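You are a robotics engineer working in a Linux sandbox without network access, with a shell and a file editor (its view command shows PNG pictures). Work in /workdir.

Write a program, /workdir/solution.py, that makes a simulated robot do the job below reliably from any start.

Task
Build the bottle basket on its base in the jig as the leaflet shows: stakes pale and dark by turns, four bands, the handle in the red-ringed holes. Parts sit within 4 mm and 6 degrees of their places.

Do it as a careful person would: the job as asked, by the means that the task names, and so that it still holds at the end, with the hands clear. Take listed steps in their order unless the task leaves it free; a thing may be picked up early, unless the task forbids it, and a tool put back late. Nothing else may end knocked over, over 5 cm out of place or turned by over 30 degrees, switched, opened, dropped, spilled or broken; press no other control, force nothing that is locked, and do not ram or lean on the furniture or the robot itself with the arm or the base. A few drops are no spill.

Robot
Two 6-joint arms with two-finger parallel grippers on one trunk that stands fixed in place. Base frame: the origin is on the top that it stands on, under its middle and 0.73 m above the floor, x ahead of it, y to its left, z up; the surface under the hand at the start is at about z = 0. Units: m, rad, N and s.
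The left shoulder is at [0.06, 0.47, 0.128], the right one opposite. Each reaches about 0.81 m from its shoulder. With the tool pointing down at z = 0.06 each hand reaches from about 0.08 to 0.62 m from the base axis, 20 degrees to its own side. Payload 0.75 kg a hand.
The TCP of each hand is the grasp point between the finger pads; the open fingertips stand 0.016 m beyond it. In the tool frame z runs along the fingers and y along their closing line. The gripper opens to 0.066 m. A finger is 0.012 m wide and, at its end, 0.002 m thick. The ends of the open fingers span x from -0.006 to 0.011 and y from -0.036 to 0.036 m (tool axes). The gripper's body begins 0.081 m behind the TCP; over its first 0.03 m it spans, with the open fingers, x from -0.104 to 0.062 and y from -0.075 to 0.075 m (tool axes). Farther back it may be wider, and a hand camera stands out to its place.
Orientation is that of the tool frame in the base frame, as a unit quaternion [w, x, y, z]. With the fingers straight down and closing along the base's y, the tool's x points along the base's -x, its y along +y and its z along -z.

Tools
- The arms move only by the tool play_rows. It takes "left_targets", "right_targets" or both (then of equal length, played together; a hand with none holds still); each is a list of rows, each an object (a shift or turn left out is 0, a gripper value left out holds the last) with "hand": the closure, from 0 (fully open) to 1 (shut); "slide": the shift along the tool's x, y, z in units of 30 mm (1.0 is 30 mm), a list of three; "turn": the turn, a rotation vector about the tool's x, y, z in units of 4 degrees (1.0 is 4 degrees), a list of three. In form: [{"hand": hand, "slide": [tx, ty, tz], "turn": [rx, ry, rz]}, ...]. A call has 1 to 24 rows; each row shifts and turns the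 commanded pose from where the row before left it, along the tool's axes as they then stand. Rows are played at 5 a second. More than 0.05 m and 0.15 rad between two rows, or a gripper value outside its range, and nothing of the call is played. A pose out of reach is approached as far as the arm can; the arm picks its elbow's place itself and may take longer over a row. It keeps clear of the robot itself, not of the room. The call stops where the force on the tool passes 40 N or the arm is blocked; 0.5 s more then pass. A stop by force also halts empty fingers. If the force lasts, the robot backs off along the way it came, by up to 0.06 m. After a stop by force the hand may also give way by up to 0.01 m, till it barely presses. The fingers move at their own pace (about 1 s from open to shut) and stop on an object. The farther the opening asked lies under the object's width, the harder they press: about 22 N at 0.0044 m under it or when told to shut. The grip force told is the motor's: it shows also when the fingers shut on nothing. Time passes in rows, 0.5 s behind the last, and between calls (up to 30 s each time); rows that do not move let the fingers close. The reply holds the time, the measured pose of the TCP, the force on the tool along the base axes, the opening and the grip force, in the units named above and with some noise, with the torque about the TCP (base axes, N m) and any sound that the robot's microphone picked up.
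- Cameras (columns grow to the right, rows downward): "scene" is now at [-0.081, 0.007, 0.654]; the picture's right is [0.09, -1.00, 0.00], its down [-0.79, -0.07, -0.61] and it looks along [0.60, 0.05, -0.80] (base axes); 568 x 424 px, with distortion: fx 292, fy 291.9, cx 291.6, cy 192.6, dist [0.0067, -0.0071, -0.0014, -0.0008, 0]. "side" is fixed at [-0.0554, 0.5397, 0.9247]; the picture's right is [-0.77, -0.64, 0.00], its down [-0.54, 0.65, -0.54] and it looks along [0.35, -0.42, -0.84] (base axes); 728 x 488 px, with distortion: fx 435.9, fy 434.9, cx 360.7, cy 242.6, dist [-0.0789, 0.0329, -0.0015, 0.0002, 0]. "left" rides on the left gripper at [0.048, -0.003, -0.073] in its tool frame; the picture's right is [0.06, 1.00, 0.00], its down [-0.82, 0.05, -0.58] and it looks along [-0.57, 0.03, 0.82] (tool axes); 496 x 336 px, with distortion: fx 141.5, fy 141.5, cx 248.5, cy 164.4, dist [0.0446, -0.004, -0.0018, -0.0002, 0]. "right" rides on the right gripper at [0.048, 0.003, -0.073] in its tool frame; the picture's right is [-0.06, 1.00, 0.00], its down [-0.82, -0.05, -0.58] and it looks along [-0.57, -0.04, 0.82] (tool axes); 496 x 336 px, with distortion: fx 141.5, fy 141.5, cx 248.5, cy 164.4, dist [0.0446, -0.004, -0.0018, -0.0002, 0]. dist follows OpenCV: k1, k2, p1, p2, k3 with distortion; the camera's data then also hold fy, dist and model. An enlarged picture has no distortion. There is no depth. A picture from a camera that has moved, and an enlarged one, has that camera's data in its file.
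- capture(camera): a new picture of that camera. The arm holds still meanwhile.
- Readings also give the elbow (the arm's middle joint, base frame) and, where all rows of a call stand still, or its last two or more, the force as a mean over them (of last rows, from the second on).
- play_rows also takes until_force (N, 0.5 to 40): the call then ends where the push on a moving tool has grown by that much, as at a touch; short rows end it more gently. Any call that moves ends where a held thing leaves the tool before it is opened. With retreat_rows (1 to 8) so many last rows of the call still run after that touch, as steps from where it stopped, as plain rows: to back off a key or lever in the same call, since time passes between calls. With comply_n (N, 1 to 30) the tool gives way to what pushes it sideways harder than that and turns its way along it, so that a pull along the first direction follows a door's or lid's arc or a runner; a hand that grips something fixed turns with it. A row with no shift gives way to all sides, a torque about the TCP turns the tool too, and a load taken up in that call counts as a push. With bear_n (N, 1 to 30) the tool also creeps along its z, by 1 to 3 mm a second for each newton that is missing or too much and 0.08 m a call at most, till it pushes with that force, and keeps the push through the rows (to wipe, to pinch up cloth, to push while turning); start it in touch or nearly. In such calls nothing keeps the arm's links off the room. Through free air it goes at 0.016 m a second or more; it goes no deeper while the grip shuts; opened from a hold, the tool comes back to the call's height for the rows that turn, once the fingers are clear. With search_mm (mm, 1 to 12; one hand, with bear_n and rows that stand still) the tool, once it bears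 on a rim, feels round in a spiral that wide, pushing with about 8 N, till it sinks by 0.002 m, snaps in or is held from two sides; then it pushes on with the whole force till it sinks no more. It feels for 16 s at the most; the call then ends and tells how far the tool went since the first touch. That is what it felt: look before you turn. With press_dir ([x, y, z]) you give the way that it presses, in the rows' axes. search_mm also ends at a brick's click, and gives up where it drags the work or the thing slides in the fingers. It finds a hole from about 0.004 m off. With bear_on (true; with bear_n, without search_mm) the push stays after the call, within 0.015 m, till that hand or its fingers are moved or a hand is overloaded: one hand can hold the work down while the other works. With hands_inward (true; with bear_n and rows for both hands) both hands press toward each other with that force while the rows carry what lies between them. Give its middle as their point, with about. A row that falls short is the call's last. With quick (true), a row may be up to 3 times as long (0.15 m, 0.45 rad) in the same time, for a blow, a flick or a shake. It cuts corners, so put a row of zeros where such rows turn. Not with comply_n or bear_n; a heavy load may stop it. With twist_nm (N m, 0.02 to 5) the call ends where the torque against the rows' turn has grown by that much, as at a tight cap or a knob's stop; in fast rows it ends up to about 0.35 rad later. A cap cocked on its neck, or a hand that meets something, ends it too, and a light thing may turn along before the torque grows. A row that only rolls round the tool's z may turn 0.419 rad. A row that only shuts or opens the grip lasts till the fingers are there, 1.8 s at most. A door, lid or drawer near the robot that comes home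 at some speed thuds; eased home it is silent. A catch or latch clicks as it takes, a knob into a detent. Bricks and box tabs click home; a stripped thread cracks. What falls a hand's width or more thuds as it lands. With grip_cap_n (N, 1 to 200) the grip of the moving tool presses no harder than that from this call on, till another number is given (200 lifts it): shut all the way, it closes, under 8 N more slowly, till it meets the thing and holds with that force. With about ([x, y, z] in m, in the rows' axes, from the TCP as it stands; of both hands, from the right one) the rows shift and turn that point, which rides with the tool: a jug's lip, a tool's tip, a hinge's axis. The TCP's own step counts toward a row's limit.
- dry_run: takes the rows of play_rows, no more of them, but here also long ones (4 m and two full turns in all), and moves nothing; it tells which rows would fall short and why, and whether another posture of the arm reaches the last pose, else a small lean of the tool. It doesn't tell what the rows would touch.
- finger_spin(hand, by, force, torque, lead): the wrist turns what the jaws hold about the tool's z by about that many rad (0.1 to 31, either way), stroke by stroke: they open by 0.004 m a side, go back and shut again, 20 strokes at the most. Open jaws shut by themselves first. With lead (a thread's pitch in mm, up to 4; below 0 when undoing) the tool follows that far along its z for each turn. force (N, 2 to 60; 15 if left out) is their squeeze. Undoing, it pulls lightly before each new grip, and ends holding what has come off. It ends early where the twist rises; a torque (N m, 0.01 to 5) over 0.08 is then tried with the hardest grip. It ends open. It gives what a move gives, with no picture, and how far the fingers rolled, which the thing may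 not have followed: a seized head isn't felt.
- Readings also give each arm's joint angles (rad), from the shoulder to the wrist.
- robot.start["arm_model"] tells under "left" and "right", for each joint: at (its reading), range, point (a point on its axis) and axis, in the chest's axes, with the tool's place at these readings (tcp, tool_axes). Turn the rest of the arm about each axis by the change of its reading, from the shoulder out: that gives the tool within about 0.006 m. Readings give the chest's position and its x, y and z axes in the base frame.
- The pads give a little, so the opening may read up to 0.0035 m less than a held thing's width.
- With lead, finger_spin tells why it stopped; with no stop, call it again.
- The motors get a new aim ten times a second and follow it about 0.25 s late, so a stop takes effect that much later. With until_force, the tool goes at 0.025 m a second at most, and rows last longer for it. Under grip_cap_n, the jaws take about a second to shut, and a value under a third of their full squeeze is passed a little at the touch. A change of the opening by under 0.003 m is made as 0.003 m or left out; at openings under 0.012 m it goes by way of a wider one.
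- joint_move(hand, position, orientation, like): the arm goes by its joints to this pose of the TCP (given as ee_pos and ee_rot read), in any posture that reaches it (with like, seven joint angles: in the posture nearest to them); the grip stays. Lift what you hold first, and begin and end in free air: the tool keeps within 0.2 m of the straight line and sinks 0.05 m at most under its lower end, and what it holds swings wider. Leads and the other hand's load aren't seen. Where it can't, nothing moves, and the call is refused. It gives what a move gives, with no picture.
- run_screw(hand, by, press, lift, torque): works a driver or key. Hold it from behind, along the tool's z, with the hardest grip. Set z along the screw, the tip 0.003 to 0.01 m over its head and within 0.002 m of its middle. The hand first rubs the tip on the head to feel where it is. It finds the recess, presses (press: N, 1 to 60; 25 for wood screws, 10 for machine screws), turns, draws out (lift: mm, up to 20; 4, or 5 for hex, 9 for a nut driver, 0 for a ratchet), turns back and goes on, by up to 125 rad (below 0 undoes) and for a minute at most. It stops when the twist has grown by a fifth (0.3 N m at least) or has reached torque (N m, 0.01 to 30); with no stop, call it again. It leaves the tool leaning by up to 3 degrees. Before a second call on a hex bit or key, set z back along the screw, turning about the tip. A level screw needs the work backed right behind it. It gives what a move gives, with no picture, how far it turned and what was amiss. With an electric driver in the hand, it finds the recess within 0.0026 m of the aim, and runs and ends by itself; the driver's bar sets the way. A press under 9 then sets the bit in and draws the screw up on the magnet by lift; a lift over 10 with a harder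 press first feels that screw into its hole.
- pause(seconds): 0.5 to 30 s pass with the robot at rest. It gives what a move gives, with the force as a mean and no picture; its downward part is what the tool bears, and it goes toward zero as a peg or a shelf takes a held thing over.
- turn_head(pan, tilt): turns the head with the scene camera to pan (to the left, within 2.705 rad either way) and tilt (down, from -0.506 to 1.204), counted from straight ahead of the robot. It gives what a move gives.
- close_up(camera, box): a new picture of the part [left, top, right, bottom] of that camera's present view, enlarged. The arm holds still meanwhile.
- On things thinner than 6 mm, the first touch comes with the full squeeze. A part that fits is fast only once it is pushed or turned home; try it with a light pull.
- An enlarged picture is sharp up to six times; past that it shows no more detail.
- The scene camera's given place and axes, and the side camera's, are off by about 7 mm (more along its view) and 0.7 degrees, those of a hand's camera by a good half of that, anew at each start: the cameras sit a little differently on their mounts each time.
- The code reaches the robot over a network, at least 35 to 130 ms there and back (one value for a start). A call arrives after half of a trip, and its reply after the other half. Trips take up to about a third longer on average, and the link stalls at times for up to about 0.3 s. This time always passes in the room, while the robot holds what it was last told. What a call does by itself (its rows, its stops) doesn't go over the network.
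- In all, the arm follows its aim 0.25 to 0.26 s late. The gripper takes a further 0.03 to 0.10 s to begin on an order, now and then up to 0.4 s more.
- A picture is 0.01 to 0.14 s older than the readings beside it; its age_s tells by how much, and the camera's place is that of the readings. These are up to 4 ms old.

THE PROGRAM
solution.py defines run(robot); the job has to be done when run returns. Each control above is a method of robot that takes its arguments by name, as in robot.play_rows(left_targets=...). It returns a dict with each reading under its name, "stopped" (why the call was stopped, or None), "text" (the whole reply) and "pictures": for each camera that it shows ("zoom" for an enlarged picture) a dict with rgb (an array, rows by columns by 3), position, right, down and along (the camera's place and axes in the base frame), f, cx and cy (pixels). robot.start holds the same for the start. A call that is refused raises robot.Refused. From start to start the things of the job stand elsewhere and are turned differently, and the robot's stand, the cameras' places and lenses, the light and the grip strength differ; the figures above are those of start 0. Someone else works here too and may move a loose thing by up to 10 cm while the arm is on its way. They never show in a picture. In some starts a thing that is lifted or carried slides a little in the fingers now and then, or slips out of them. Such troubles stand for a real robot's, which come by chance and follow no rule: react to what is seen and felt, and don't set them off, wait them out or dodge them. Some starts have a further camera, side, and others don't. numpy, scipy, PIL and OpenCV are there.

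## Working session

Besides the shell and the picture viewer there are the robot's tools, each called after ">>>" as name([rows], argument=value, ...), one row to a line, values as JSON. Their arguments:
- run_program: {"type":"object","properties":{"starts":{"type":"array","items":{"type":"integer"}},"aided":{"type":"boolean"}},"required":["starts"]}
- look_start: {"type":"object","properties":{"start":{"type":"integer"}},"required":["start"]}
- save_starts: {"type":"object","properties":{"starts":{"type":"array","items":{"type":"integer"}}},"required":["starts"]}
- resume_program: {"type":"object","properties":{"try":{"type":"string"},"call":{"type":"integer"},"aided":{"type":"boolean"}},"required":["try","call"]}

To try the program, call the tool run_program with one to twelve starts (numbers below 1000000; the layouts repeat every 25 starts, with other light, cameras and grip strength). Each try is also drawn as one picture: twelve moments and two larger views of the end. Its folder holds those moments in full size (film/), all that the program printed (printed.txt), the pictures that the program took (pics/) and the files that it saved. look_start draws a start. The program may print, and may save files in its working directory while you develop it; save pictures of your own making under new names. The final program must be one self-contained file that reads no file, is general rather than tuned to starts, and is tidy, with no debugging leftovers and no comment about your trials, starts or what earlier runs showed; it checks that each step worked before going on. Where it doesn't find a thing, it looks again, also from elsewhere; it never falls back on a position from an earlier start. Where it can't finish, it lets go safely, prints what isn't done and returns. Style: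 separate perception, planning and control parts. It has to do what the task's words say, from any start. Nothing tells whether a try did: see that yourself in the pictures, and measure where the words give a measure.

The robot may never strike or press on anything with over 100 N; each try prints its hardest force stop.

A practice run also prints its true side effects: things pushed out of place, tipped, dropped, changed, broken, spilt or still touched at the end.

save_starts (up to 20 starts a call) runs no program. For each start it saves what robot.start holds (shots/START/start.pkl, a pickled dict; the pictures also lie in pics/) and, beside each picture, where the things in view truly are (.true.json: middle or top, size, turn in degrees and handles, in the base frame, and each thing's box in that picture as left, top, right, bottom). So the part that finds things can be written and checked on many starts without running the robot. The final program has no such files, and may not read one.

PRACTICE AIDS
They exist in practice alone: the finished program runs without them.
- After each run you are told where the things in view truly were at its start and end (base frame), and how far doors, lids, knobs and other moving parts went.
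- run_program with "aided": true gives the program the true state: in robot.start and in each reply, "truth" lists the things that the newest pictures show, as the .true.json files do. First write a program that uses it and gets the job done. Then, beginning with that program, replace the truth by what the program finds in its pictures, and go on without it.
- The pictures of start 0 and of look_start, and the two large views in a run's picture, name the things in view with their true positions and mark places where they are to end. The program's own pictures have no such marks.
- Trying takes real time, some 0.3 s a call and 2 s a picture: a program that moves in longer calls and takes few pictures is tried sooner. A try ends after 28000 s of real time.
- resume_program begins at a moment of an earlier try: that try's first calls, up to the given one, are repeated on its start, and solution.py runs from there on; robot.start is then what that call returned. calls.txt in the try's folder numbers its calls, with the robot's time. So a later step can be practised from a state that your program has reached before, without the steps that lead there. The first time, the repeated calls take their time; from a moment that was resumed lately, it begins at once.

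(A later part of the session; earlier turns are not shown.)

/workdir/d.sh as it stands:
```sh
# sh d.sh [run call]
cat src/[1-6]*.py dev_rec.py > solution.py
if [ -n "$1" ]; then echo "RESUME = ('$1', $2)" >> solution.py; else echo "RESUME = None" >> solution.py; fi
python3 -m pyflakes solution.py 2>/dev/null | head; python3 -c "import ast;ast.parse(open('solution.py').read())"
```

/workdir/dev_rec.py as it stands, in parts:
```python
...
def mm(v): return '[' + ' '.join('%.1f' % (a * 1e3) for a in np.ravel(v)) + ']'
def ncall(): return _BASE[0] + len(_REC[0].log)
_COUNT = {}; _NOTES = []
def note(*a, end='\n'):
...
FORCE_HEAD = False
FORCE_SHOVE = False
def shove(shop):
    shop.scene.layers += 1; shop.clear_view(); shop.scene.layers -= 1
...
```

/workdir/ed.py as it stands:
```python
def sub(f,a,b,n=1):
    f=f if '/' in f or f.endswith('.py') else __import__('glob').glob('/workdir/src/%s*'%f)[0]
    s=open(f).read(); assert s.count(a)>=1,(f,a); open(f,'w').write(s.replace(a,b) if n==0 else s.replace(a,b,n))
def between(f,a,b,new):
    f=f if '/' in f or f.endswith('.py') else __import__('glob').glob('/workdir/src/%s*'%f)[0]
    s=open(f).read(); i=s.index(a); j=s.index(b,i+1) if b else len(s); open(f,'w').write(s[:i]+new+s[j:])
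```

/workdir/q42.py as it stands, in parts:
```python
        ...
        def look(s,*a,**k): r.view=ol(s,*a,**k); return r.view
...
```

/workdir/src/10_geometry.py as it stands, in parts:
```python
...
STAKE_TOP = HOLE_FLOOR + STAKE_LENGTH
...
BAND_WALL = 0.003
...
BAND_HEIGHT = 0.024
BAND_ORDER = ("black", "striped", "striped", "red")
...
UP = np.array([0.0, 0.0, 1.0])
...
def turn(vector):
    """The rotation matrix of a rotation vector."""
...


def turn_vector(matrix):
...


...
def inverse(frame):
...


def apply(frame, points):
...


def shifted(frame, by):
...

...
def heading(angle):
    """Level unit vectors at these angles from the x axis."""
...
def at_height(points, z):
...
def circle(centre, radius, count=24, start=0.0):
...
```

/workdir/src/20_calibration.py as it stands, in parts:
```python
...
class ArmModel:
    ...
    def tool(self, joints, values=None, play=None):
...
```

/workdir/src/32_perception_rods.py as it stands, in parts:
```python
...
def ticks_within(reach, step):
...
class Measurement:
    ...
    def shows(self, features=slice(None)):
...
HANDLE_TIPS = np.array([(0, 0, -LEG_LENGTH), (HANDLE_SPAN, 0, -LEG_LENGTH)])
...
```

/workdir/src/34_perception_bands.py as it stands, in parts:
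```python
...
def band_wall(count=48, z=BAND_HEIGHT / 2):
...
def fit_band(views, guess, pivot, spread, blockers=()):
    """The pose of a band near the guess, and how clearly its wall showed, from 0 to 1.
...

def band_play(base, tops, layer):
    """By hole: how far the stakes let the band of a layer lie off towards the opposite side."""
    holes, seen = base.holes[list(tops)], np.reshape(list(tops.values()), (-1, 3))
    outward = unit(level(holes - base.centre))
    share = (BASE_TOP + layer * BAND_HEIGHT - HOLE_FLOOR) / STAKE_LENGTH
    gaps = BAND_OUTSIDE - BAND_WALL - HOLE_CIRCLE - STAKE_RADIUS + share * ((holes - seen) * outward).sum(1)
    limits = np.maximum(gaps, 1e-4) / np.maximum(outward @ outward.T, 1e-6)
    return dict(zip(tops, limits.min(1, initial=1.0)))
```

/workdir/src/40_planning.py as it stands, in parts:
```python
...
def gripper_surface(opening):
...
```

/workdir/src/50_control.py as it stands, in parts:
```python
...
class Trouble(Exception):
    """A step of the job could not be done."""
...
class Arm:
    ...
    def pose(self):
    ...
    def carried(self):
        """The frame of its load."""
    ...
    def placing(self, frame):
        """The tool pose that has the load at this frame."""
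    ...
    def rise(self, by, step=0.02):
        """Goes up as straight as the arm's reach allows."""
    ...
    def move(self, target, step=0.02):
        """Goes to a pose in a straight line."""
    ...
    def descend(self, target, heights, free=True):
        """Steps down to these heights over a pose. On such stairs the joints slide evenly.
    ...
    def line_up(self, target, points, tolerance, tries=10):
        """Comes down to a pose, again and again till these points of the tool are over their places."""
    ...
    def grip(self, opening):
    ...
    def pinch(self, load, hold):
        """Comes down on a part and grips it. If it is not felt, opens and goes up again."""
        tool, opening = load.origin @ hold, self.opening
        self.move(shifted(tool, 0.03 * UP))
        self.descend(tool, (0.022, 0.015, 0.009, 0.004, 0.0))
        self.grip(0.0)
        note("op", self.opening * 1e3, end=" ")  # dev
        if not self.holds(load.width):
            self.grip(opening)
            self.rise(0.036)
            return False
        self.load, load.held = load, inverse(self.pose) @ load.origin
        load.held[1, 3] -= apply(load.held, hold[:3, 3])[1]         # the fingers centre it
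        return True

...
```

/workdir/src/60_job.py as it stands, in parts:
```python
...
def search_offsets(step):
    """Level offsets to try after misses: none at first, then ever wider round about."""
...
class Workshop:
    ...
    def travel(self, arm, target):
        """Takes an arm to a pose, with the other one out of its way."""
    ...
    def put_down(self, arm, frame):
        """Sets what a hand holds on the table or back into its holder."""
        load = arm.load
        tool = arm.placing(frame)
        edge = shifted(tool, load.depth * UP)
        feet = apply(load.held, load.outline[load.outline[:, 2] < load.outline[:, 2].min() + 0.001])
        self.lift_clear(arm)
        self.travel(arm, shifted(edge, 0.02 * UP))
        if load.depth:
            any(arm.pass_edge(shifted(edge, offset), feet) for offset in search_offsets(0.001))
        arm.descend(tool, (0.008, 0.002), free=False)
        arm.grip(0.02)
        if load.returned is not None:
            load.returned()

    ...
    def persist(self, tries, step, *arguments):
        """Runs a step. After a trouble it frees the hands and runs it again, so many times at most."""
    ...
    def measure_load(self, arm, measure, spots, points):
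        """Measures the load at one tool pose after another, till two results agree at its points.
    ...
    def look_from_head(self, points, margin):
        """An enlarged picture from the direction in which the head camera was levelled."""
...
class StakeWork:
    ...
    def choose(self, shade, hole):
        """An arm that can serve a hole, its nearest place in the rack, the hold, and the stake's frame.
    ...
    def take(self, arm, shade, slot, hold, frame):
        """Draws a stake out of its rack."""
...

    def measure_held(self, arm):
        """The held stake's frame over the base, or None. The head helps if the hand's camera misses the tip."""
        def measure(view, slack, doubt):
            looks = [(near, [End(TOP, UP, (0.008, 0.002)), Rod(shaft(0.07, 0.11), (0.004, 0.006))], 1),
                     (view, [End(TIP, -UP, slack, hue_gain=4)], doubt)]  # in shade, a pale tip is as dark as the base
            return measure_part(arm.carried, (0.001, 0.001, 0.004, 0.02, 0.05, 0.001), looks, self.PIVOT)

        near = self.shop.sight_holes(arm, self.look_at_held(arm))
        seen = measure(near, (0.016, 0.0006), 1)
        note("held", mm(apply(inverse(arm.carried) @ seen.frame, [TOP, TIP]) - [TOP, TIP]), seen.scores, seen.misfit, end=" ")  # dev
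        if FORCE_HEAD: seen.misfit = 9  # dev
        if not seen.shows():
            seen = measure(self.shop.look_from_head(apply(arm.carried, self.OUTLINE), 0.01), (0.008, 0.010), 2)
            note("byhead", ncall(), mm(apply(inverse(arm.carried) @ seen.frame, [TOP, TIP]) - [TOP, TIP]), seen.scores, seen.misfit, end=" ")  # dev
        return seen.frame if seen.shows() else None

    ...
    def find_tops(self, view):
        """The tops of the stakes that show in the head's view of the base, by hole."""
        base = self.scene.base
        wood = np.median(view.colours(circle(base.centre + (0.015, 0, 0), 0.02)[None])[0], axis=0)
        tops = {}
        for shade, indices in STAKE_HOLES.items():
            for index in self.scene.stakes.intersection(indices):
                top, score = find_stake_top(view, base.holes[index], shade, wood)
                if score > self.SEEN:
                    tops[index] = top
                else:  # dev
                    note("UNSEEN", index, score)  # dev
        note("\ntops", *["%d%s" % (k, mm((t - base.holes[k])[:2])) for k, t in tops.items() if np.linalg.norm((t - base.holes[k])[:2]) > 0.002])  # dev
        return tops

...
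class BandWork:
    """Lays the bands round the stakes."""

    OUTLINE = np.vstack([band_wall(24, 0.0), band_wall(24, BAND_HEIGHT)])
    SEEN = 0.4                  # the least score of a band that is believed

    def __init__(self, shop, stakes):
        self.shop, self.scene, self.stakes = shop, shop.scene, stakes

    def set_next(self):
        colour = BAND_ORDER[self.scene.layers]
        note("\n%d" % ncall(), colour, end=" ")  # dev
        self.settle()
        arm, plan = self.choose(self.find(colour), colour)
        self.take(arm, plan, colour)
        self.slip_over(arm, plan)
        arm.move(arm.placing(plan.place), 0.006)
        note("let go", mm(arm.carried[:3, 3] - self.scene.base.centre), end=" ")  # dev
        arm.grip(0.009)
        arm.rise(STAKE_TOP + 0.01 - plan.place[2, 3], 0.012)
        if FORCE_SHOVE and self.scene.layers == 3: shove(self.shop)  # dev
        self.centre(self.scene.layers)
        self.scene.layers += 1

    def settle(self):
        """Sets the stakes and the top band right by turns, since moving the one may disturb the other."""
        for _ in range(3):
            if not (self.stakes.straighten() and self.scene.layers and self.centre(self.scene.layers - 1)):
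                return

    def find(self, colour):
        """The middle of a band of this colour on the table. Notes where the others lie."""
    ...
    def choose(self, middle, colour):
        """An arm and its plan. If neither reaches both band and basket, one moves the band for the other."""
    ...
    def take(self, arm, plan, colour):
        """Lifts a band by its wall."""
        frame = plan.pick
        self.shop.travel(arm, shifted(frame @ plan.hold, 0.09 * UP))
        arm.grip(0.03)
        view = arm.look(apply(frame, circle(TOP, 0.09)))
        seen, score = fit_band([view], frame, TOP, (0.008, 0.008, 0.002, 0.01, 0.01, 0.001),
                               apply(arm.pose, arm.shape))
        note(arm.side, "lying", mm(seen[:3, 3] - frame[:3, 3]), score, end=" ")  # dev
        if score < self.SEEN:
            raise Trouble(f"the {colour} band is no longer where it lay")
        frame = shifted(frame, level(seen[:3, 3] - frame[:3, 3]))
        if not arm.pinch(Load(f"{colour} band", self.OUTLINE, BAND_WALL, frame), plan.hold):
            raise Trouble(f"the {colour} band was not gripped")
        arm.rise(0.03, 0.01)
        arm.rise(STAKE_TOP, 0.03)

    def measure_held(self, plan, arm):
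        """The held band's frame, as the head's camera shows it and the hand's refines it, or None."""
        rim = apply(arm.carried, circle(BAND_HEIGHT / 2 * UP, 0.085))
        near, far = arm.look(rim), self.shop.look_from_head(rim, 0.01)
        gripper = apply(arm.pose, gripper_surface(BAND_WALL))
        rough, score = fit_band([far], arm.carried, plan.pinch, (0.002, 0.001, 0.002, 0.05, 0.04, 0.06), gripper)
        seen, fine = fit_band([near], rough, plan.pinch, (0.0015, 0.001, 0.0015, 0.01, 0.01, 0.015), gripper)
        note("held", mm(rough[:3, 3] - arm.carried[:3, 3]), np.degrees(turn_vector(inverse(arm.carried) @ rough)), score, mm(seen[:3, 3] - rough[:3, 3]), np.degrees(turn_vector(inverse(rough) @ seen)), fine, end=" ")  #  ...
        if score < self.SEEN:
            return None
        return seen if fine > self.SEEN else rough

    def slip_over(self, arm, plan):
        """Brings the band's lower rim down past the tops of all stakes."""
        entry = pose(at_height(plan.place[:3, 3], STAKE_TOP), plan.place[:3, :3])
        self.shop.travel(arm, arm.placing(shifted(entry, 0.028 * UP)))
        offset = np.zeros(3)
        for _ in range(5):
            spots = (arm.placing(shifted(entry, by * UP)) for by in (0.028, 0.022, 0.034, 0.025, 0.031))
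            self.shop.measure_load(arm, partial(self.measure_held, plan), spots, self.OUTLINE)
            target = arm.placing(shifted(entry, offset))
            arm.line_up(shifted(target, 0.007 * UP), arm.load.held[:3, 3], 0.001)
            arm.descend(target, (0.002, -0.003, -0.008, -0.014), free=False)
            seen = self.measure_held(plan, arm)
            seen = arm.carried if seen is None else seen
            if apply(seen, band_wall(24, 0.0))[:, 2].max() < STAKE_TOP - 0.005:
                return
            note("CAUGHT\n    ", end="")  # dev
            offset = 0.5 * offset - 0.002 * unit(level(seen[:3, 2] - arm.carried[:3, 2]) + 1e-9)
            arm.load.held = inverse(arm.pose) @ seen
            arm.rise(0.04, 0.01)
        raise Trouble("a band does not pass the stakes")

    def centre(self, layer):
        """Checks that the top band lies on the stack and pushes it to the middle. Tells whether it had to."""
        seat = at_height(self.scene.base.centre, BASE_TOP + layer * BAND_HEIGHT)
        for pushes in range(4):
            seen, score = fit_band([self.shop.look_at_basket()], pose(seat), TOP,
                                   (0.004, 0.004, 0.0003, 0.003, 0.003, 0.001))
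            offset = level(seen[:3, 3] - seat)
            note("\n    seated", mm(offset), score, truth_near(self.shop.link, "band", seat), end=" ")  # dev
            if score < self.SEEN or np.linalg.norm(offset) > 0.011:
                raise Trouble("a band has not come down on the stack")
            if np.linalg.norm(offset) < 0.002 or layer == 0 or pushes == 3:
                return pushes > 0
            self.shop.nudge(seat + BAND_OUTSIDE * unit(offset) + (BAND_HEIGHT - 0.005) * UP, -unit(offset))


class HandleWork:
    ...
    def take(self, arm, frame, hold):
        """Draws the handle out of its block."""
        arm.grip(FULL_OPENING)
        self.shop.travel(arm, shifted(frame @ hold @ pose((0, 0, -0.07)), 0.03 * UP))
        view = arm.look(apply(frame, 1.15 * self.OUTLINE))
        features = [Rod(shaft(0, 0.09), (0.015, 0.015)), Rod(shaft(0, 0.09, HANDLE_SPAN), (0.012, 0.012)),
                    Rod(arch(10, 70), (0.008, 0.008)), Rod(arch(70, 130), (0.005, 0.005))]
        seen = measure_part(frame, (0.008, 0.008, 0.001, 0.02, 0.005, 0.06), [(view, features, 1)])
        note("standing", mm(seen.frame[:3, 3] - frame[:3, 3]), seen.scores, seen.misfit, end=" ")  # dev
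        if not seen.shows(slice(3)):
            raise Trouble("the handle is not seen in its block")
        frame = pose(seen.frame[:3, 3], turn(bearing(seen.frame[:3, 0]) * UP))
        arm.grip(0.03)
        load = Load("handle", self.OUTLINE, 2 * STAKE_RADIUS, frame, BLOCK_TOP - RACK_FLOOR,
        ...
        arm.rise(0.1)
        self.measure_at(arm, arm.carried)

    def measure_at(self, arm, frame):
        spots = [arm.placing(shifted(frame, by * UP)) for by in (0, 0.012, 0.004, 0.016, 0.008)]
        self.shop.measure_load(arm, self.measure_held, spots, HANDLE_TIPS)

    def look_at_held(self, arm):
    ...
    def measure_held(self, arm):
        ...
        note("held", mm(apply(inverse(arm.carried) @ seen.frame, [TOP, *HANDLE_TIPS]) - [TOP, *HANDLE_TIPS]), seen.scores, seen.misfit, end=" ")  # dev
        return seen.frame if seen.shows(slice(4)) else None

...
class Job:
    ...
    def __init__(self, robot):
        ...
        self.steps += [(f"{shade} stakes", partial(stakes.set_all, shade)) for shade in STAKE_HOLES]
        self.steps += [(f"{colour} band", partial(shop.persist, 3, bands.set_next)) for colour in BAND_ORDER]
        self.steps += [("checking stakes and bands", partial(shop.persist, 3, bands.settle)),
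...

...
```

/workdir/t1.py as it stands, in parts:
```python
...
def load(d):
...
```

View /workdir/v/a.png

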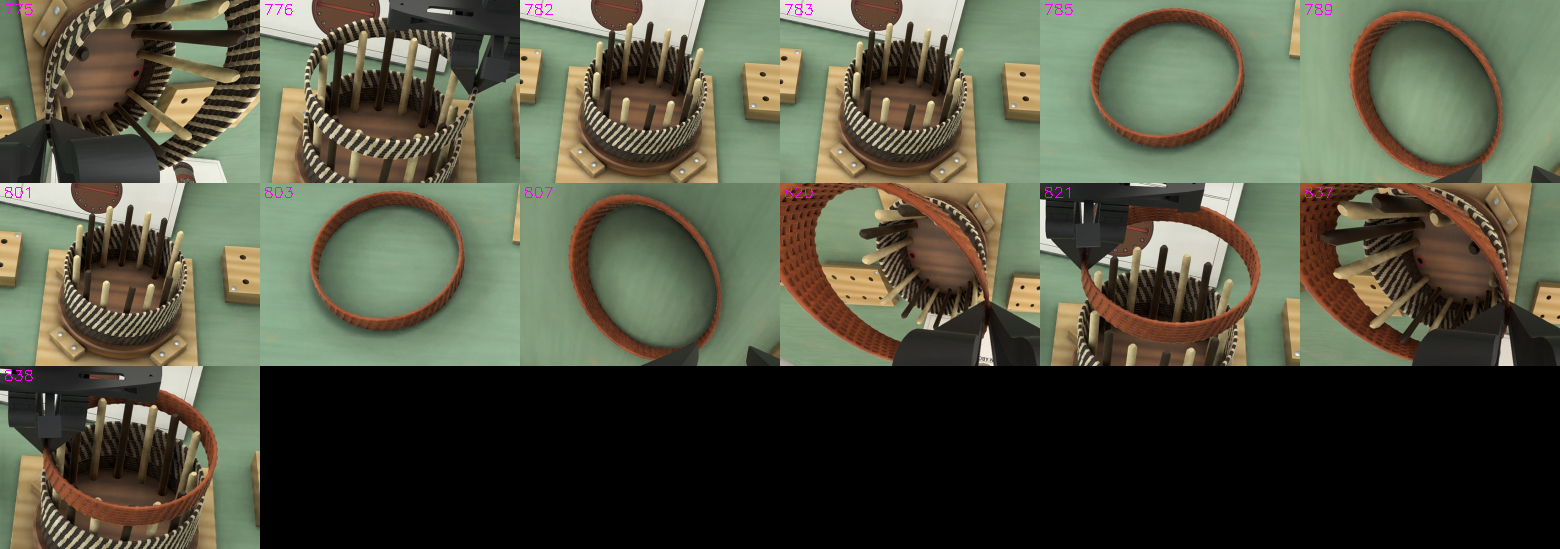

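```bash
cd /workdir; grep -c CAUGHT runs/0[3-5]*/notes.txt | grep -v ':0'; python3 - <<'E'
from ed import *
sub('34','''def band_play(''','''def search_held_band(view, guess, pinch, blockers):
    """Like fit_band, for a band that may have tipped or swung far about the pinched point."""
    def fit(frame):
        return fit_band([view], frame, pinch, (0.002, 0.001, 0.002, 0.05, 0.04, 0.06), blockers)

    turns = itertools.product([0.0], ticks_within(0.36, 0.12), ticks_within(0.12, 0.12))
    fits = sorted((fit(guess @ pose(pinch, turn(t)) @ pose(-pinch)) for t in turns), key=lambda found: -found[1])
    return max((fit(frame) for frame, _ in fits[:3]), key=lambda found: found[1])


def band_play(''')
sub('60','''    SEEN = 0.4                  # the least score of a band that is believed
''','''    ON_TABLE, AMONG_STAKES, IN_HAND = 0.4, 0.46, 0.55       # the least scores of a band that are believed
''')
between('60','''    def set_next(self):''','''    def settle(self):''','''    def set_next(self):
        self.shop.persist(5, self.lay, BAND_ORDER[self.scene.layers])
        if FORCE_SHOVE and self.scene.layers == 3: shove(self.shop)  # dev
        self.shop.persist(2, self.centre, self.scene.layers)
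        self.scene.layers += 1

    def lay(self, colour):
        """Fetches a band and lets it go round the stakes, as low as the fingers can reach."""
        note("\\n%d" % ncall(), colour, end=" ")  # dev
        self.settle()
        arm, plan = self.choose(self.find(colour), colour)
        self.take(arm, plan, colour)
        self.slip_over(arm, plan)
        arm.move(arm.placing(plan.place), 0.006)
        note("let go", mm(arm.carried[:3, 3] - self.scene.base.centre), end=" ")  # dev
        arm.grip(0.009)
        arm.rise(STAKE_TOP + 0.01 - plan.place[2, 3], 0.012)

''')
sub('60','''                if score > self.SEEN:
                    scene.loose_bands''','''                if score > self.ON_TABLE:
                    scene.loose_bands''')
sub('60','''        if score < self.SEEN:
            raise Trouble(f"the {colour} band is no''','''        if score < self.ON_TABLE:
            raise Trouble(f"the {colour} band is no''')
between('60','''    def measure_held(self, plan, arm):''','''    def centre(self, layer):''','''    def measure_held(self, plan, arm):
        """The held band's frame, by the head's camera and refined by the hand's; None if unseen or tipped."""
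        rim = apply(arm.carried, circle(BAND_HEIGHT / 2 * UP, 0.085))
        near, far = arm.look(rim), self.shop.look_from_head(rim, 0.01)
        gripper = apply(arm.pose, gripper_surface(BAND_WALL))
        rough, score = search_held_band(far, arm.carried, plan.pinch, gripper)
        seen, fine = fit_band([near], rough, plan.pinch, (0.0015, 0.001, 0.0015, 0.01, 0.01, 0.015), gripper)
        note("held", mm(rough[:3, 3] - arm.carried[:3, 3]), np.degrees(turn_vector(inverse(arm.carried) @ rough)), score, mm(seen[:3, 3] - rough[:3, 3]), np.degrees(turn_vector(inverse(rough) @ seen)), fine, end=" ")  # dev
        if score < self.IN_HAND or rough[2, 2] < np.cos(0.16):
            return None
        return seen if fine > self.AMONG_STAKES else rough

    def slip_over(self, arm, plan):
        """Brings the band's lower rim down past the tops of all stakes."""
        entry = pose(at_height(plan.place[:3, 3], STAKE_TOP), plan.place[:3, :3])
        spots = [arm.placing(shifted(entry, by * UP)) for by in (0.028, 0.022, 0.034, 0.025, 0.031)]
        self.shop.travel(arm, spots[0])
        self.shop.measure_load(arm, partial(self.measure_held, plan), spots, self.OUTLINE)
        target = arm.placing(entry)
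        if FORCE_CATCH and not _COUNT.get("CAUGHT") and self.scene.layers == FORCE_CATCH - 1: target = shifted(target, 0.007 * heading(1000 * self.shop.link.readings["clock"]))  # dev
        arm.line_up(shifted(target, 0.007 * UP), arm.load.held[:3, 3], 0.001)
        arm.descend(target, (0.002, -0.003, -0.008, -0.014), free=False)
        seen = self.measure_held(plan, arm)
        if seen is None or apply(seen, band_wall(24, 0.0))[:, 2].max() > STAKE_TOP - 0.005:
            note("CAUGHT\\n    ", end="")  # dev
            arm.move(shifted(target, 0.02 * UP), 0.01)
            arm.rise(0.03)
            raise Trouble(f"the {arm.load.name} has not passed the stakes")

''')
sub('60','''            if score < self.SEEN or np.linalg.norm(offset) > 0.011:''','''            if score < self.AMONG_STAKES or np.linalg.norm(offset) > 0.011:''')
sub('60','''[(f"{colour} band", partial(shop.persist, 3, bands.set_next)) for''','''[(f"{colour} band", bands.set_next) for''')
# handle
sub('60','''        self.measure_at(arm, arm.carried)

    def measure_at(self, arm, frame):
        spots = [arm.placing(shifted(frame, by * UP)) for by in (0, 0.012, 0.004, 0.016, 0.008)]
        self.shop.measure_load(arm, self.measure_held, spots, HANDLE_TIPS)
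''','''        self.measure_at(arm, arm.carried, head_needed=False)        # the block may stand beyond the head's view

    def measure_at(self, arm, frame, head_needed=True):
        spots = [arm.placing(shifted(frame, by * UP)) for by in (0, 0.012, 0.004, 0.016, 0.008, 0.014, 0.002)]
        self.shop.measure_load(arm, partial(self.measure_held, head_needed), spots, HANDLE_TIPS)
''')
sub('60','''    def measure_held(self, arm):
        """The held handle's''','''    def measure_held(self, head_needed, arm):
        """The held handle's''')
sub('60','''seen.shows(slice(4)) else None''','''seen.shows(slice(len(by_hand) + head_needed)) else None''')
sub('60','''for offset in search_offsets(0.001))
        arm.descend(tool, (0.008''','''for offset in search_offsets(0.0015))
        arm.descend(tool, (0.008''')
sub('50','''        """Comes down on a part and grips it. If it is not felt, opens and goes up again."""''','''        """Comes down on a part and grips it. If the hand is held up or finds nothing, it goes up again."""''')
sub('50','''        self.descend(tool, (0.022, 0.015, 0.009, 0.004, 0.0))
        self.grip(0.0)
''','''        self.descend(tool, (0.022, 0.015, 0.009, 0.004))
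        note("lag", mm(self.pose[2, 3] - tool[2, 3] - 0.004), end=" ")  # dev
        if self.pose[2, 3] < tool[2, 3] + 0.009:
            self.descend(tool, (0.0,))
            self.grip(0.0)
''')
sub('dev_rec.py','FORCE_SHOVE = False','FORCE_SHOVE = False\nFORCE_CATCH = 0')
E
grep -n "self.SEEN" src/60_job.py; sed -i 's/FORCE_CATCH = 0/FORCE_CATCH = 2/' dev_rec.py; sh d.sh
```

```text
354:                if score > self.SEEN:
```

>>> run_program(starts=[197,182,168,149], aided=true)

```text
start 197: the program ran to its end; ended at 1224 s after 1093 calls; force stops 0; side effects: none; picture: runs/053_start197/film.png
truly, at the start (base frame, m): pale stake middle [0.4, 0.161, 0.069], turned -90.0 degrees; pale stake middle [0.44, 0.161, 0.069], turned -90.0 degrees; pale stake middle [0.4, 0.127, 0.069], turned -90.0 degrees; pale stake middle [0.44, 0.127, 0.069], turned -90.0 degrees; pale stake middle [0.4, 0.093, 0.069], turned -90.0 degrees; pale stake middle [0.441, 0.092, 0.069], turned -90.0 degrees; pale stake middle [0.399, 0.058, 0.069], turned -90.0 degrees; pale stake middle [0.44, 0.059, 0.069], turned -90.0 degrees; dark stake middle [0.4, -0.241, 0.069], turned -90.0 degrees; dark stake middle [0.44, -0.241, 0.069], turned -90.0 degrees; dark stake middle [0.4, -0.275, 0.069], turned -90.0 degrees; dark stake middle [0.44, -0.275, 0.069], turned -90.0 degrees; dark stake middle [0.4, -0.309, 0.069], turned -90.0 degrees; dark stake middle [0.44, -0.309, 0.069], turned -90.0 degrees; black woven band middle [0.166, -0.256, 0.012], turned -106.0 degrees; striped woven band middle [0.37, 0.291, 0.012], turned 3.0 degrees
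truly, at the end (base frame, m): pale stake middle [0.406, -0.067, 0.073], turned -86.0 degrees; pale stake middle [0.377, -0.036, 0.073], turned -106.0 degrees; pale stake middle [0.302, -0.11, 0.073], turned -89.0 degrees; pale stake middle [0.301, -0.068, 0.073], turned -79.0 degrees; pale stake middle [0.334, -0.142, 0.073], turned -101.0 degrees; pale stake middle [0.333, -0.036, 0.073], turned -109.0 degrees; pale stake middle [0.376, -0.142, 0.073], turned -117.0 degrees; pale stake middle [0.407, -0.113, 0.073], turned -83.0 degrees; dark stake middle [0.314, -0.049, 0.073], turned -75.0 degrees; dark stake middle [0.314, -0.131, 0.073], turned -69.0 degrees; dark stake middle [0.413, -0.09, 0.073], turned -89.0 degrees; dark stake middle [0.297, -0.09, 0.073], turned -48.0 degrees; dark stake middle [0.396, -0.049, 0.073], turned -23.0 degrees; dark stake middle [0.396, -0.131, 0.073], turned -86.0 degrees; black woven band middle [0.354, -0.091, 0.038], turned 130.0 degrees; striped woven band middle [0.356, -0.09, 0.062], turned 21.0 degrees
Trying again, because the striped band has not passed the stakes.
The basket is built.

AGAIN=18 MISS=3 upright=3 CAUGHT=1 TROUBLE=1 nudge=2 crown=4 calls 1093

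start 182: the program ran to its end; ended at 1266 s after 1106 calls; force stops 0; side effects: none; picture: runs/053_start182/film.png
truly, at the start (base frame, m): pale stake middle [0.4, 0.311, 0.069], turned -90.0 degrees; pale stake middle [0.44, 0.311, 0.069], turned -90.0 degrees; pale stake middle [0.4, 0.277, 0.069], turned -90.0 degrees; pale stake middle [0.44, 0.277, 0.069], turned -90.0 degrees; pale stake middle [0.4, 0.243, 0.069], turned -90.0 degrees; pale stake middle [0.441, 0.242, 0.069], turned -90.0 degrees; pale stake middle [0.399, 0.208, 0.069], turned -90.0 degrees; pale stake middle [0.44, 0.209, 0.069], turned -90.0 degrees; dark stake middle [0.4, -0.091, 0.069], turned -90.0 degrees; dark stake middle [0.44, -0.091, 0.069], turned -90.0 degrees; dark stake middle [0.4, -0.125, 0.069], turned -90.0 degrees; dark stake middle [0.44, -0.125, 0.069], turned -90.0 degrees; dark stake middle [0.4, -0.159, 0.069], turned -90.0 degrees; dark stake middle [0.44, -0.159, 0.069], turned -90.0 degrees; black woven band middle [0.176, -0.105, 0.012], turned -112.0 degrees; striped woven band middle [0.327, 0.553, 0.012], turned 58.0 degrees
truly, at the end (base frame, m): pale stake middle [0.378, 0.007, 0.073], turned -129.0 degrees; pale stake middle [0.406, 0.084, 0.073], turned -132.0 degrees; pale stake middle [0.409, 0.039, 0.073], turned -98.0 degrees; pale stake middle [0.302, 0.038, 0.073], turned -152.0 degrees; pale stake middle [0.333, 0.007, 0.073], turned -70.0 degrees; pale stake middle [0.301, 0.083, 0.073], turned -94.0 degrees; pale stake middle [0.379, 0.113, 0.073], turned -98.0 degrees; pale stake middle [0.333, 0.114, 0.073], turned -99.0 degrees; dark stake middle [0.396, 0.019, 0.073], turned -81.0 degrees; dark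 stake middle [0.314, 0.019, 0.073], turned -72.0 degrees; dark stake middle [0.413, 0.061, 0.073], turned -105.0 degrees; dark stake middle [0.297, 0.06, 0.073], turned -69.0 degrees; dark stake middle [0.396, 0.101, 0.073], turned -48.0 degrees; dark stake middle [0.314, 0.101, 0.073], turned -68.0 degrees; black woven band middle [0.356, 0.06, 0.038], turned -174.0 degrees; striped woven band middle [0.353, 0.059, 0.062], turned 37.0 degrees
Trying again, because the striped band has not passed the stakes.
The basket is built.

AGAIN=20 upright=3 CAUGHT=1 TROUBLE=1 MISS=2 crown=1 calls 1106

start 168: the program ran to its end; ended at 1144 s after 1011 calls; force stops 0; side effects: none; picture: runs/053_start168/film.png
truly, at the start (base frame, m): pale stake middle [0.4, 0.261, 0.069], turned -90.0 degrees; pale stake middle [0.44, 0.261, 0.069], turned -90.0 degrees; pale stake middle [0.4, 0.227, 0.069], turned -90.0 degrees; pale stake middle [0.44, 0.227, 0.069], turned -90.0 degrees; pale stake middle [0.4, 0.193, 0.069], turned -90.0 degrees; pale stake middle [0.441, 0.192, 0.069], turned -90.0 degrees; pale stake middle [0.399, 0.158, 0.069], turned -90.0 degrees; pale stake middle [0.44, 0.159, 0.069], turned -90.0 degrees; dark stake middle [0.4, -0.141, 0.069], turned -90.0 degrees; dark stake middle [0.44, -0.141, 0.069], turned -90.0 degrees; dark stake middle [0.4, -0.175, 0.069], turned -90.0 degrees; dark stake middle [0.44, -0.175, 0.069], turned -90.0 degrees; dark stake middle [0.4, -0.209, 0.069], turned -90.0 degrees; dark stake middle [0.44, -0.209, 0.069], turned -90.0 degrees; black woven band middle [0.154, -0.133, 0.012], turned -62.0 degrees; striped woven band middle [0.242, 0.359, 0.012], turned -94.0 degrees
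truly, at the end (base frame, m): pale stake middle [0.378, -0.043, 0.073], turned -117.0 degrees; pale stake middle [0.333, -0.043, 0.073], turned -91.0 degrees; pale stake middle [0.409, -0.011, 0.073], turned -90.0 degrees; pale stake middle [0.302, -0.012, 0.073], turned -125.0 degrees; pale stake middle [0.407, 0.032, 0.073], turned -70.0 degrees; pale stake middle [0.301, 0.033, 0.073], turned -74.0 degrees; pale stake middle [0.376, 0.062, 0.073], turned -98.0 degrees; pale stake middle [0.334, 0.063, 0.073], turned -103.0 degrees; dark stake middle [0.396, -0.03, 0.073], turned -83.0 degrees; dark stake middle [0.314, -0.03, 0.073], turned -75.0 degrees; dark stake middle [0.413, 0.011, 0.073], turned -109.0 degrees; dark stake middle [0.297, 0.01, 0.073], turned -75.0 degrees; dark stake middle [0.395, 0.05, 0.073], turned -114.0 degrees; dark stake middle [0.315, 0.05, 0.073], turned -67.0 degrees; black woven band middle [0.355, 0.009, 0.038], turned -137.0 degrees; striped woven band middle [0.354, 0.009, 0.062], turned 1.0 degrees
Trying again, because the striped band has not passed the stakes.
The basket is built.

AGAIN=20 upright=7 CAUGHT=1 TROUBLE=1 nudge=1 calls 1011

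start 149: the program ran to its end; ended at 1156 s after 1024 calls; force stops 0; side effects: none; picture: runs/053_start149/film.png
truly, at the start (base frame, m): pale stake middle [0.4, 0.261, 0.069], turned -90.0 degrees; pale stake middle [0.44, 0.261, 0.069], turned -90.0 degrees; pale stake middle [0.4, 0.227, 0.069], turned -90.0 degrees; pale stake middle [0.44, 0.227, 0.069], turned -90.0 degrees; pale stake middle [0.4, 0.193, 0.069], turned -90.0 degrees; pale stake middle [0.441, 0.192, 0.069], turned -90.0 degrees; pale stake middle [0.399, 0.158, 0.069], turned -90.0 degrees; pale stake middle [0.44, 0.159, 0.069], turned -90.0 degrees; dark stake middle [0.4, -0.141, 0.069], turned -90.0 degrees; dark stake middle [0.44, -0.141, 0.069], turned -90.0 degrees; dark stake middle [0.4, -0.175, 0.069], turned -90.0 degrees; dark stake middle [0.44, -0.175, 0.069], turned -90.0 degrees; dark stake middle [0.4, -0.209, 0.069], turned -90.0 degrees; dark stake middle [0.44, -0.209, 0.069], turned -90.0 degrees; black woven band middle [0.132, -0.096, 0.012], turned 90.0 degrees; striped woven band middle [0.295, 0.382, 0.012], turned 164.0 degrees
truly, at the end (base frame, m): pale stake middle [0.377, -0.041, 0.073], turned -120.0 degrees; pale stake middle [0.334, -0.043, 0.073], turned -102.0 degrees; pale stake middle [0.407, -0.01, 0.073], turned -97.0 degrees; pale stake middle [0.302, -0.012, 0.073], turned -126.0 degrees; pale stake middle [0.409, 0.033, 0.073], turned -69.0 degrees; pale stake middle [0.302, 0.032, 0.073], turned -66.0 degrees; pale stake middle [0.377, 0.062, 0.073], turned -100.0 degrees; pale stake middle [0.333, 0.062, 0.073], turned -118.0 degrees; dark stake middle [0.397, -0.03, 0.073], turned -85.0 degrees; dark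 stake middle [0.315, -0.031, 0.073], turned -78.0 degrees; dark stake middle [0.413, 0.011, 0.073], turned -108.0 degrees; dark stake middle [0.297, 0.011, 0.073], turned -72.0 degrees; dark stake middle [0.396, 0.05, 0.073], turned -108.0 degrees; dark stake middle [0.314, 0.052, 0.073], turned -70.0 degrees; black woven band middle [0.354, 0.009, 0.038], turned 15.0 degrees; striped woven band middle [0.355, 0.009, 0.062], turned -162.0 degrees
Trying again, because the striped band has not passed the stakes.
The basket is built.

AGAIN=21 MISS=1 CAUGHT=1 TROUBLE=1 nudge=2 upright=2 crown=1 calls 1024
```

```bash
cd /workdir; grep -h -B1 -A1 CAUGHT runs/053_*/notes.txt | grep -o "held \[[^h]*CAUGHT" | cut -c1-200; cat runs/053_*/notes.txt | grep -o "lag \[[-0-9.]*" | sed 's/lag \[//' | sort -g | awk '{a[NR]=$1}END{print NR,a[1],a[int(NR/2)],a[NR-2],a[NR-1],a[NR]}'; grep -A22 "^[0-9]* handle" runs/053_start197/notes.txt | cut -c1-420
```

```text
held [2.9 0.7 0.2] [0.29 -8.44 -1.05] 0.73 [-0.8 -0.6 1.1] [-0.51 0.48 -0.02] 0.68 CAUGHT
held [5.3 -0.2 -0.2] [-0.03 -11.25 -0.46] 0.73 [-2.0 0.0 1.1] [-0.34 0.06 -0.42] 0.61 CAUGHT
held [6.5 -0.3 -0.3] [0.03 -16.04 0.83] 0.68 [-1.3 -0.4 0.0] [-0.13 0.08 -0.25] 0.60 CAUGHT
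held [-1.1 0.3 3.4] [-2.48 4.29 0.21] 0.73 [-0.6 -1.7 0.9] [-0.67 0.79 -0.20] 0.71 CAUGHT
95 -1.7 0.3 1.6 1.8 3.9
939 handle standing [7.4 -3.2 0.1] [0.63 0.65 0.63 0.54] 2.04 lag [-0.2] op 5.90 held [-0.2 0.3 1.3 0.1 2.0 1.3 0.1 0.6 1.6] [0.67 0.68 0.70 0.00 0.00 0.62 0.57] 1.38 AGAIN held [-0.6 0.4 -1.4 1.1 1.3 -1.3 1.1 0.2 0.1] [0.66 0.70 0.69 0.00 0.00 0.61 0.58] 1.55 AGAIN held [-0.1 0.1 1.0 0.3 1.7 1.0 0.3 0.5 1.4] [0.67 0.71 0.64 0.00 0.00 0.65 0.61] 1.32 held [-0.6 0.3 -1.3 0.2 -0.3 -1.3 0.2 -0.1 -0.6] [0.62 0.73 0.63 0.
    ledge lu 975 [-2.0 0.3 4.4 -2.0 0.1 3.9] [-1.5 0.3 -3.9 -1.5 -0.0 -4.3] [-1.8 0.4 -10.4 -1.8 0.4 -10.7] seen [-9.6 -9.4] [0.57 0.61] 
    ledge lu 983 [-1.1 0.6 3.8 -1.1 0.2 3.4] [-0.7 -0.4 -6.5 -0.7 -0.2 -6.8] seen [-5.7 -5.4] [0.53 0.61] 
    ledge lu 990 [0.0 0.0 7.1 0.0 0.1 7.3] [0.5 2.2 -4.9 0.5 1.9 -4.6] [0.1 1.3 -10.1 0.1 1.2 -10.1] seen [-9.3 -8.9] [0.51 0.68] 
    ledge lu 998 [-0.2 -0.2 6.3 -0.2 0.2 6.7] [-1.1 0.0 -4.6 -1.1 0.2 -5.1] [-0.7 -0.1 -7.8 -0.7 -0.2 -7.9] seen [-7.0 -6.8] [0.54 0.69] 
    ledge lu 1016 [-1.0 1.2 4.6 -1.0 0.7 4.4] [-0.4 0.2 -4.6 -0.4 -0.1 -4.6] [-0.2 0.6 -8.9 -0.2 0.6 -8.9] seen [-8.4 -8.0] [0.55 0.69] 
check [-0.5 4.1 0.0 -0.5 4.1 0.0] [0.57 0.67 0.52] 1.01
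crown right

check [-0.5 -6.0 0.1 -0.5 -8.3 0.1] [0.62 0.68 0.54] 1.47
crown right

check [-0.6 4.8 0.1 -0.6 5.1 0.1] [0.58 0.68 0.53] 0.99
crown right

check [-0.6 -3.3 0.1 -0.6 -5.6 0.0] [0.63 0.68 0.55] 1.31
crown right

check [-0.5 0.0 0.1 -0.5 -1.2 0.1] [0.65 0.68 0.55] 0.80
top band [0.9 -1.2]
```

```bash
cd /workdir; sed -i 's/FORCE_CATCH = 2/FORCE_CATCH = 0/' dev_rec.py; cp -r src old/src_v13; cat > q97.py <<'E'
"""near-miss statistics: python3 q97.py glob..."""
import re,glob,sys,numpy as np,collections
fs=sorted(f for g in sys.argv[1:] for f in glob.glob(f'runs/{g}/notes.txt'))
S=collections.defaultdict(list)
num=lambda s:[float(x) for x in s.split()]
for f in fs:
    n=f[5:-10].replace('_start','/'); t=open(f).read()
    for m in re.finditer(r'^(dark|pale|handle) \[[^]]*\] (\d\.\d\d)',t,re.M): S['holder '+m[1]].append((float(m[2]),n))
    for blk in re.split(r'\n(?=\d+ (?:dark|pale|black|striped|red|handle))',t)[1:]:
        kind=blk.split()[1]
        if kind in('dark','pale'):
            blk=blk.split('\ntops')[0]
            S['-stake racked looks'].append((blk.count('racked'),n)); S['-stake MISS'].append((blk.count('MISS'),n)); S['-stake byhead'].append((blk.count('byhead'),n))
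            S['-stake AGAIN run'].append((max(p.count('AGAIN') for p in blk.split('MISS')),n))
            for m in re.finditer(r'slid \[([-\d.]+)\]',blk): S['-slid'].append((abs(float(m[1])),n))
        elif kind=='handle':
            S['-handle AGAIN'].append((blk.count('AGAIN'),n)); S['-handle MISS'].append((blk.count('MISS'),n)); S['-crown'].append((blk.count('crown'),n))
            for m in re.finditer(r'standing \[[^]]*\] \[([^]]*)\] ([\d.]+)',blk): S['standing'].append((min(num(m[1])[:3]),n)); S['-standing misfit'].append((float(m[2]),n))
            for m in re.finditer(r'held \[[^]]*\] \[([^]]*)\] ([\d.]+)',blk): S['handle held'].append((min(num(m[1])[:3]),n)); S['-handle misfit'].append((float(m[2]),n))
            for m in re.finditer(r'seen \[[^]]*\] \[([^]]*)\]',blk): S['ledge'].append((min(num(m[1])),n))
            ms=list(re.finditer(r'check \[([^]]*)\] \[([^]]*)\] ([\d.]+)',blk))
            for m in ms: S['check'].append((min(num(m[2])),n)); S['-check misfit'].append((float(m[3]),n))
            if ms: S['-final crown'].append((round(float(np.linalg.norm(num(ms[-1][1])[3:])),1),n))
            for m in re.finditer(r'top band \[([^]]*)\]',blk): S['-top band'].append((round(float(np.linalg.norm(num(m[1]))),1),n))
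        else:
            S['-band AGAIN'].append((blk.count('AGAIN'),n)); S['-nudges'].append((blk.count('nudge'),n)); S['-upright'].append((blk.count('upright'),n))
            for m in re.finditer(r'held \[[^]]*\] \[([^]]*)\] (\d\.\d\d) \[[^]]*\] \[[^]]*\] (\d\.\d\d)',blk): S['band held'].append((float(m[2]),n)); S['-band yaw'].append((abs(num(m[1])[2]),n)); S['-band tilt'].append((round(float(np.hypot(*num(m[1])[:2])),1),n))
            for m in re.finditer(r'seated \[[^]]*\] (\d\.\d\d)',blk): S['seated'].append((float(m[1]),n))
            for m in re.finditer(r'lying \[[^]]*\] (\d\.\d\d)',blk): S['lying'].append((float(m[1]),n))
    S['-UNSEEN'].append((t.count('UNSEEN'),n)); S['-NOREACH'].append((t.count('NOREACH')+t.count('NONUDGE'),n))
    for m in re.finditer(r'lag \[([-\d.]+)\]',t): S['-lag'].append((float(m[1]),n))
    p=re.findall(r'play ([\d.]+)',t)
    if p: S['-final play'].append((float(p[-1]),n))
print(len(fs),'runs')
for k,v in S.items():
    v.sort(reverse=k[0]=='-'); print('%-20s n=%-4d med %-5s'%(k,len(v),v[len(v)//2][0]),' '.join('%s(%s)'%x for x in v[:4]))
E
python3 q97.py '04[47]*' '05*'
```

```text
24 runs
holder dark          n=24   med 3.62  3.35(052/182) 3.35(053/182) 3.39(050/157) 3.48(044/31)
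holder pale          n=24   med 2.64  2.28(044/47) 2.28(047/47) 2.29(047/122) 2.31(044/97)
holder handle        n=24   med 1.3   1.29(044/26) 1.29(044/44) 1.29(044/55) 1.29(047/26)
-stake racked looks  n=336  med 1     2(053/197) 2(052/197) 2(047/47) 1(053/197)
-stake MISS          n=336  med 0     3(044/47) 1(053/197) 1(053/197) 1(053/197)
-stake byhead        n=336  med 0     5(047/26) 5(047/26) 4(047/26) 4(047/26)
-stake AGAIN run     n=336  med 1     3(047/26) 3(047/26) 2(050/141) 2(047/26)
-slid                n=336  med 0.2   4.2(050/157) 2.8(044/47) 2.3(044/31) 2.2(044/31)
-band AGAIN          n=106  med 1     4(050/149) 3(053/168) 3(053/168) 2(053/197)
-nudges              n=106  med 0     3(050/170) 3(050/161) 3(050/157) 2(050/149)
-upright             n=106  med 0     14(050/147) 10(050/161) 6(050/157) 6(050/141)
band held            n=313  med 0.74  0.46(050/149) 0.47(050/149) 0.48(050/149) 0.52(044/97)
-band yaw            n=313  med 1.49  7.73(053/149) 7.44(053/182) 7.38(053/149) 7.09(053/182)
-band tilt           n=313  med 0.7   16.0(053/182) 11.3(053/168) 8.4(053/149) 6.4(050/149)
seated               n=146  med 0.61  0.5(050/141) 0.53(044/47) 0.53(047/26) 0.54(044/44)
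lying                n=106  med 0.63  0.46(047/47) 0.47(044/47) 0.51(044/97) 0.51(047/122)
-handle AGAIN        n=26   med 1     5(052/197) 3(053/182) 3(047/26) 2(053/197)
-handle MISS         n=26   med 0     2(053/182) 2(044/47) 0(053/197) 0(053/168)
-crown               n=26   med 1     6(050/149) 5(050/147) 5(047/47) 5(044/55)
standing             n=26   med 0.62  -0.14(052/197) -0.12(052/197) 0.58(044/41) 0.59(044/26)
-standing misfit     n=26   med 2.39  3.77(044/31) 3.29(044/47) 3.2(044/69) 3.2(044/41)
handle held          n=85   med 0.66  0.56(044/41) 0.58(047/26) 0.59(047/26) 0.59(050/147)
-handle misfit       n=85   med 1.97  4.0(052/197) 3.76(044/47) 3.24(053/182) 3.18(044/26)
ledge                n=131  med 0.54  0.48(053/182) 0.49(044/44) 0.49(044/47) 0.49(047/122)
check                n=67   med 0.52  0.46(050/149) 0.46(052/182) 0.47(047/122) 0.48(053/182)
-check misfit        n=67   med 1.24  2.91(044/41) 2.12(044/47) 1.86(050/157) 1.84(050/157)
-final crown         n=23   med 3.0   4.9(050/149) 3.9(052/182) 3.7(050/141) 3.7(047/47)
-top band            n=23   med 1.2   2.9(044/47) 2.7(044/69) 2.5(053/182) 2.4(050/141)
-UNSEEN              n=24   med 0     0(053/197) 0(053/182) 0(053/168) 0(053/149)
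-NOREACH             n=24   med 0     0(053/197) 0(053/182) 0(053/168) 0(053/149)
-final play          n=12   med 2.4   2.6(050/170) 2.6(050/157) 2.6(050/141) 2.5(053/182)
-lag                 n=95   med 0.4   3.9(053/168) 1.8(053/149) 1.6(053/197) 1.5(053/197)
```

```bash
cd /workdir; sh d.sh; grep -n "^FORCE" solution.py
```

```text
2375:FORCE_RELAY = False
2376:FORCE_HEAD = False
2377:FORCE_SHOVE = False
2378:FORCE_CATCH = 0
```

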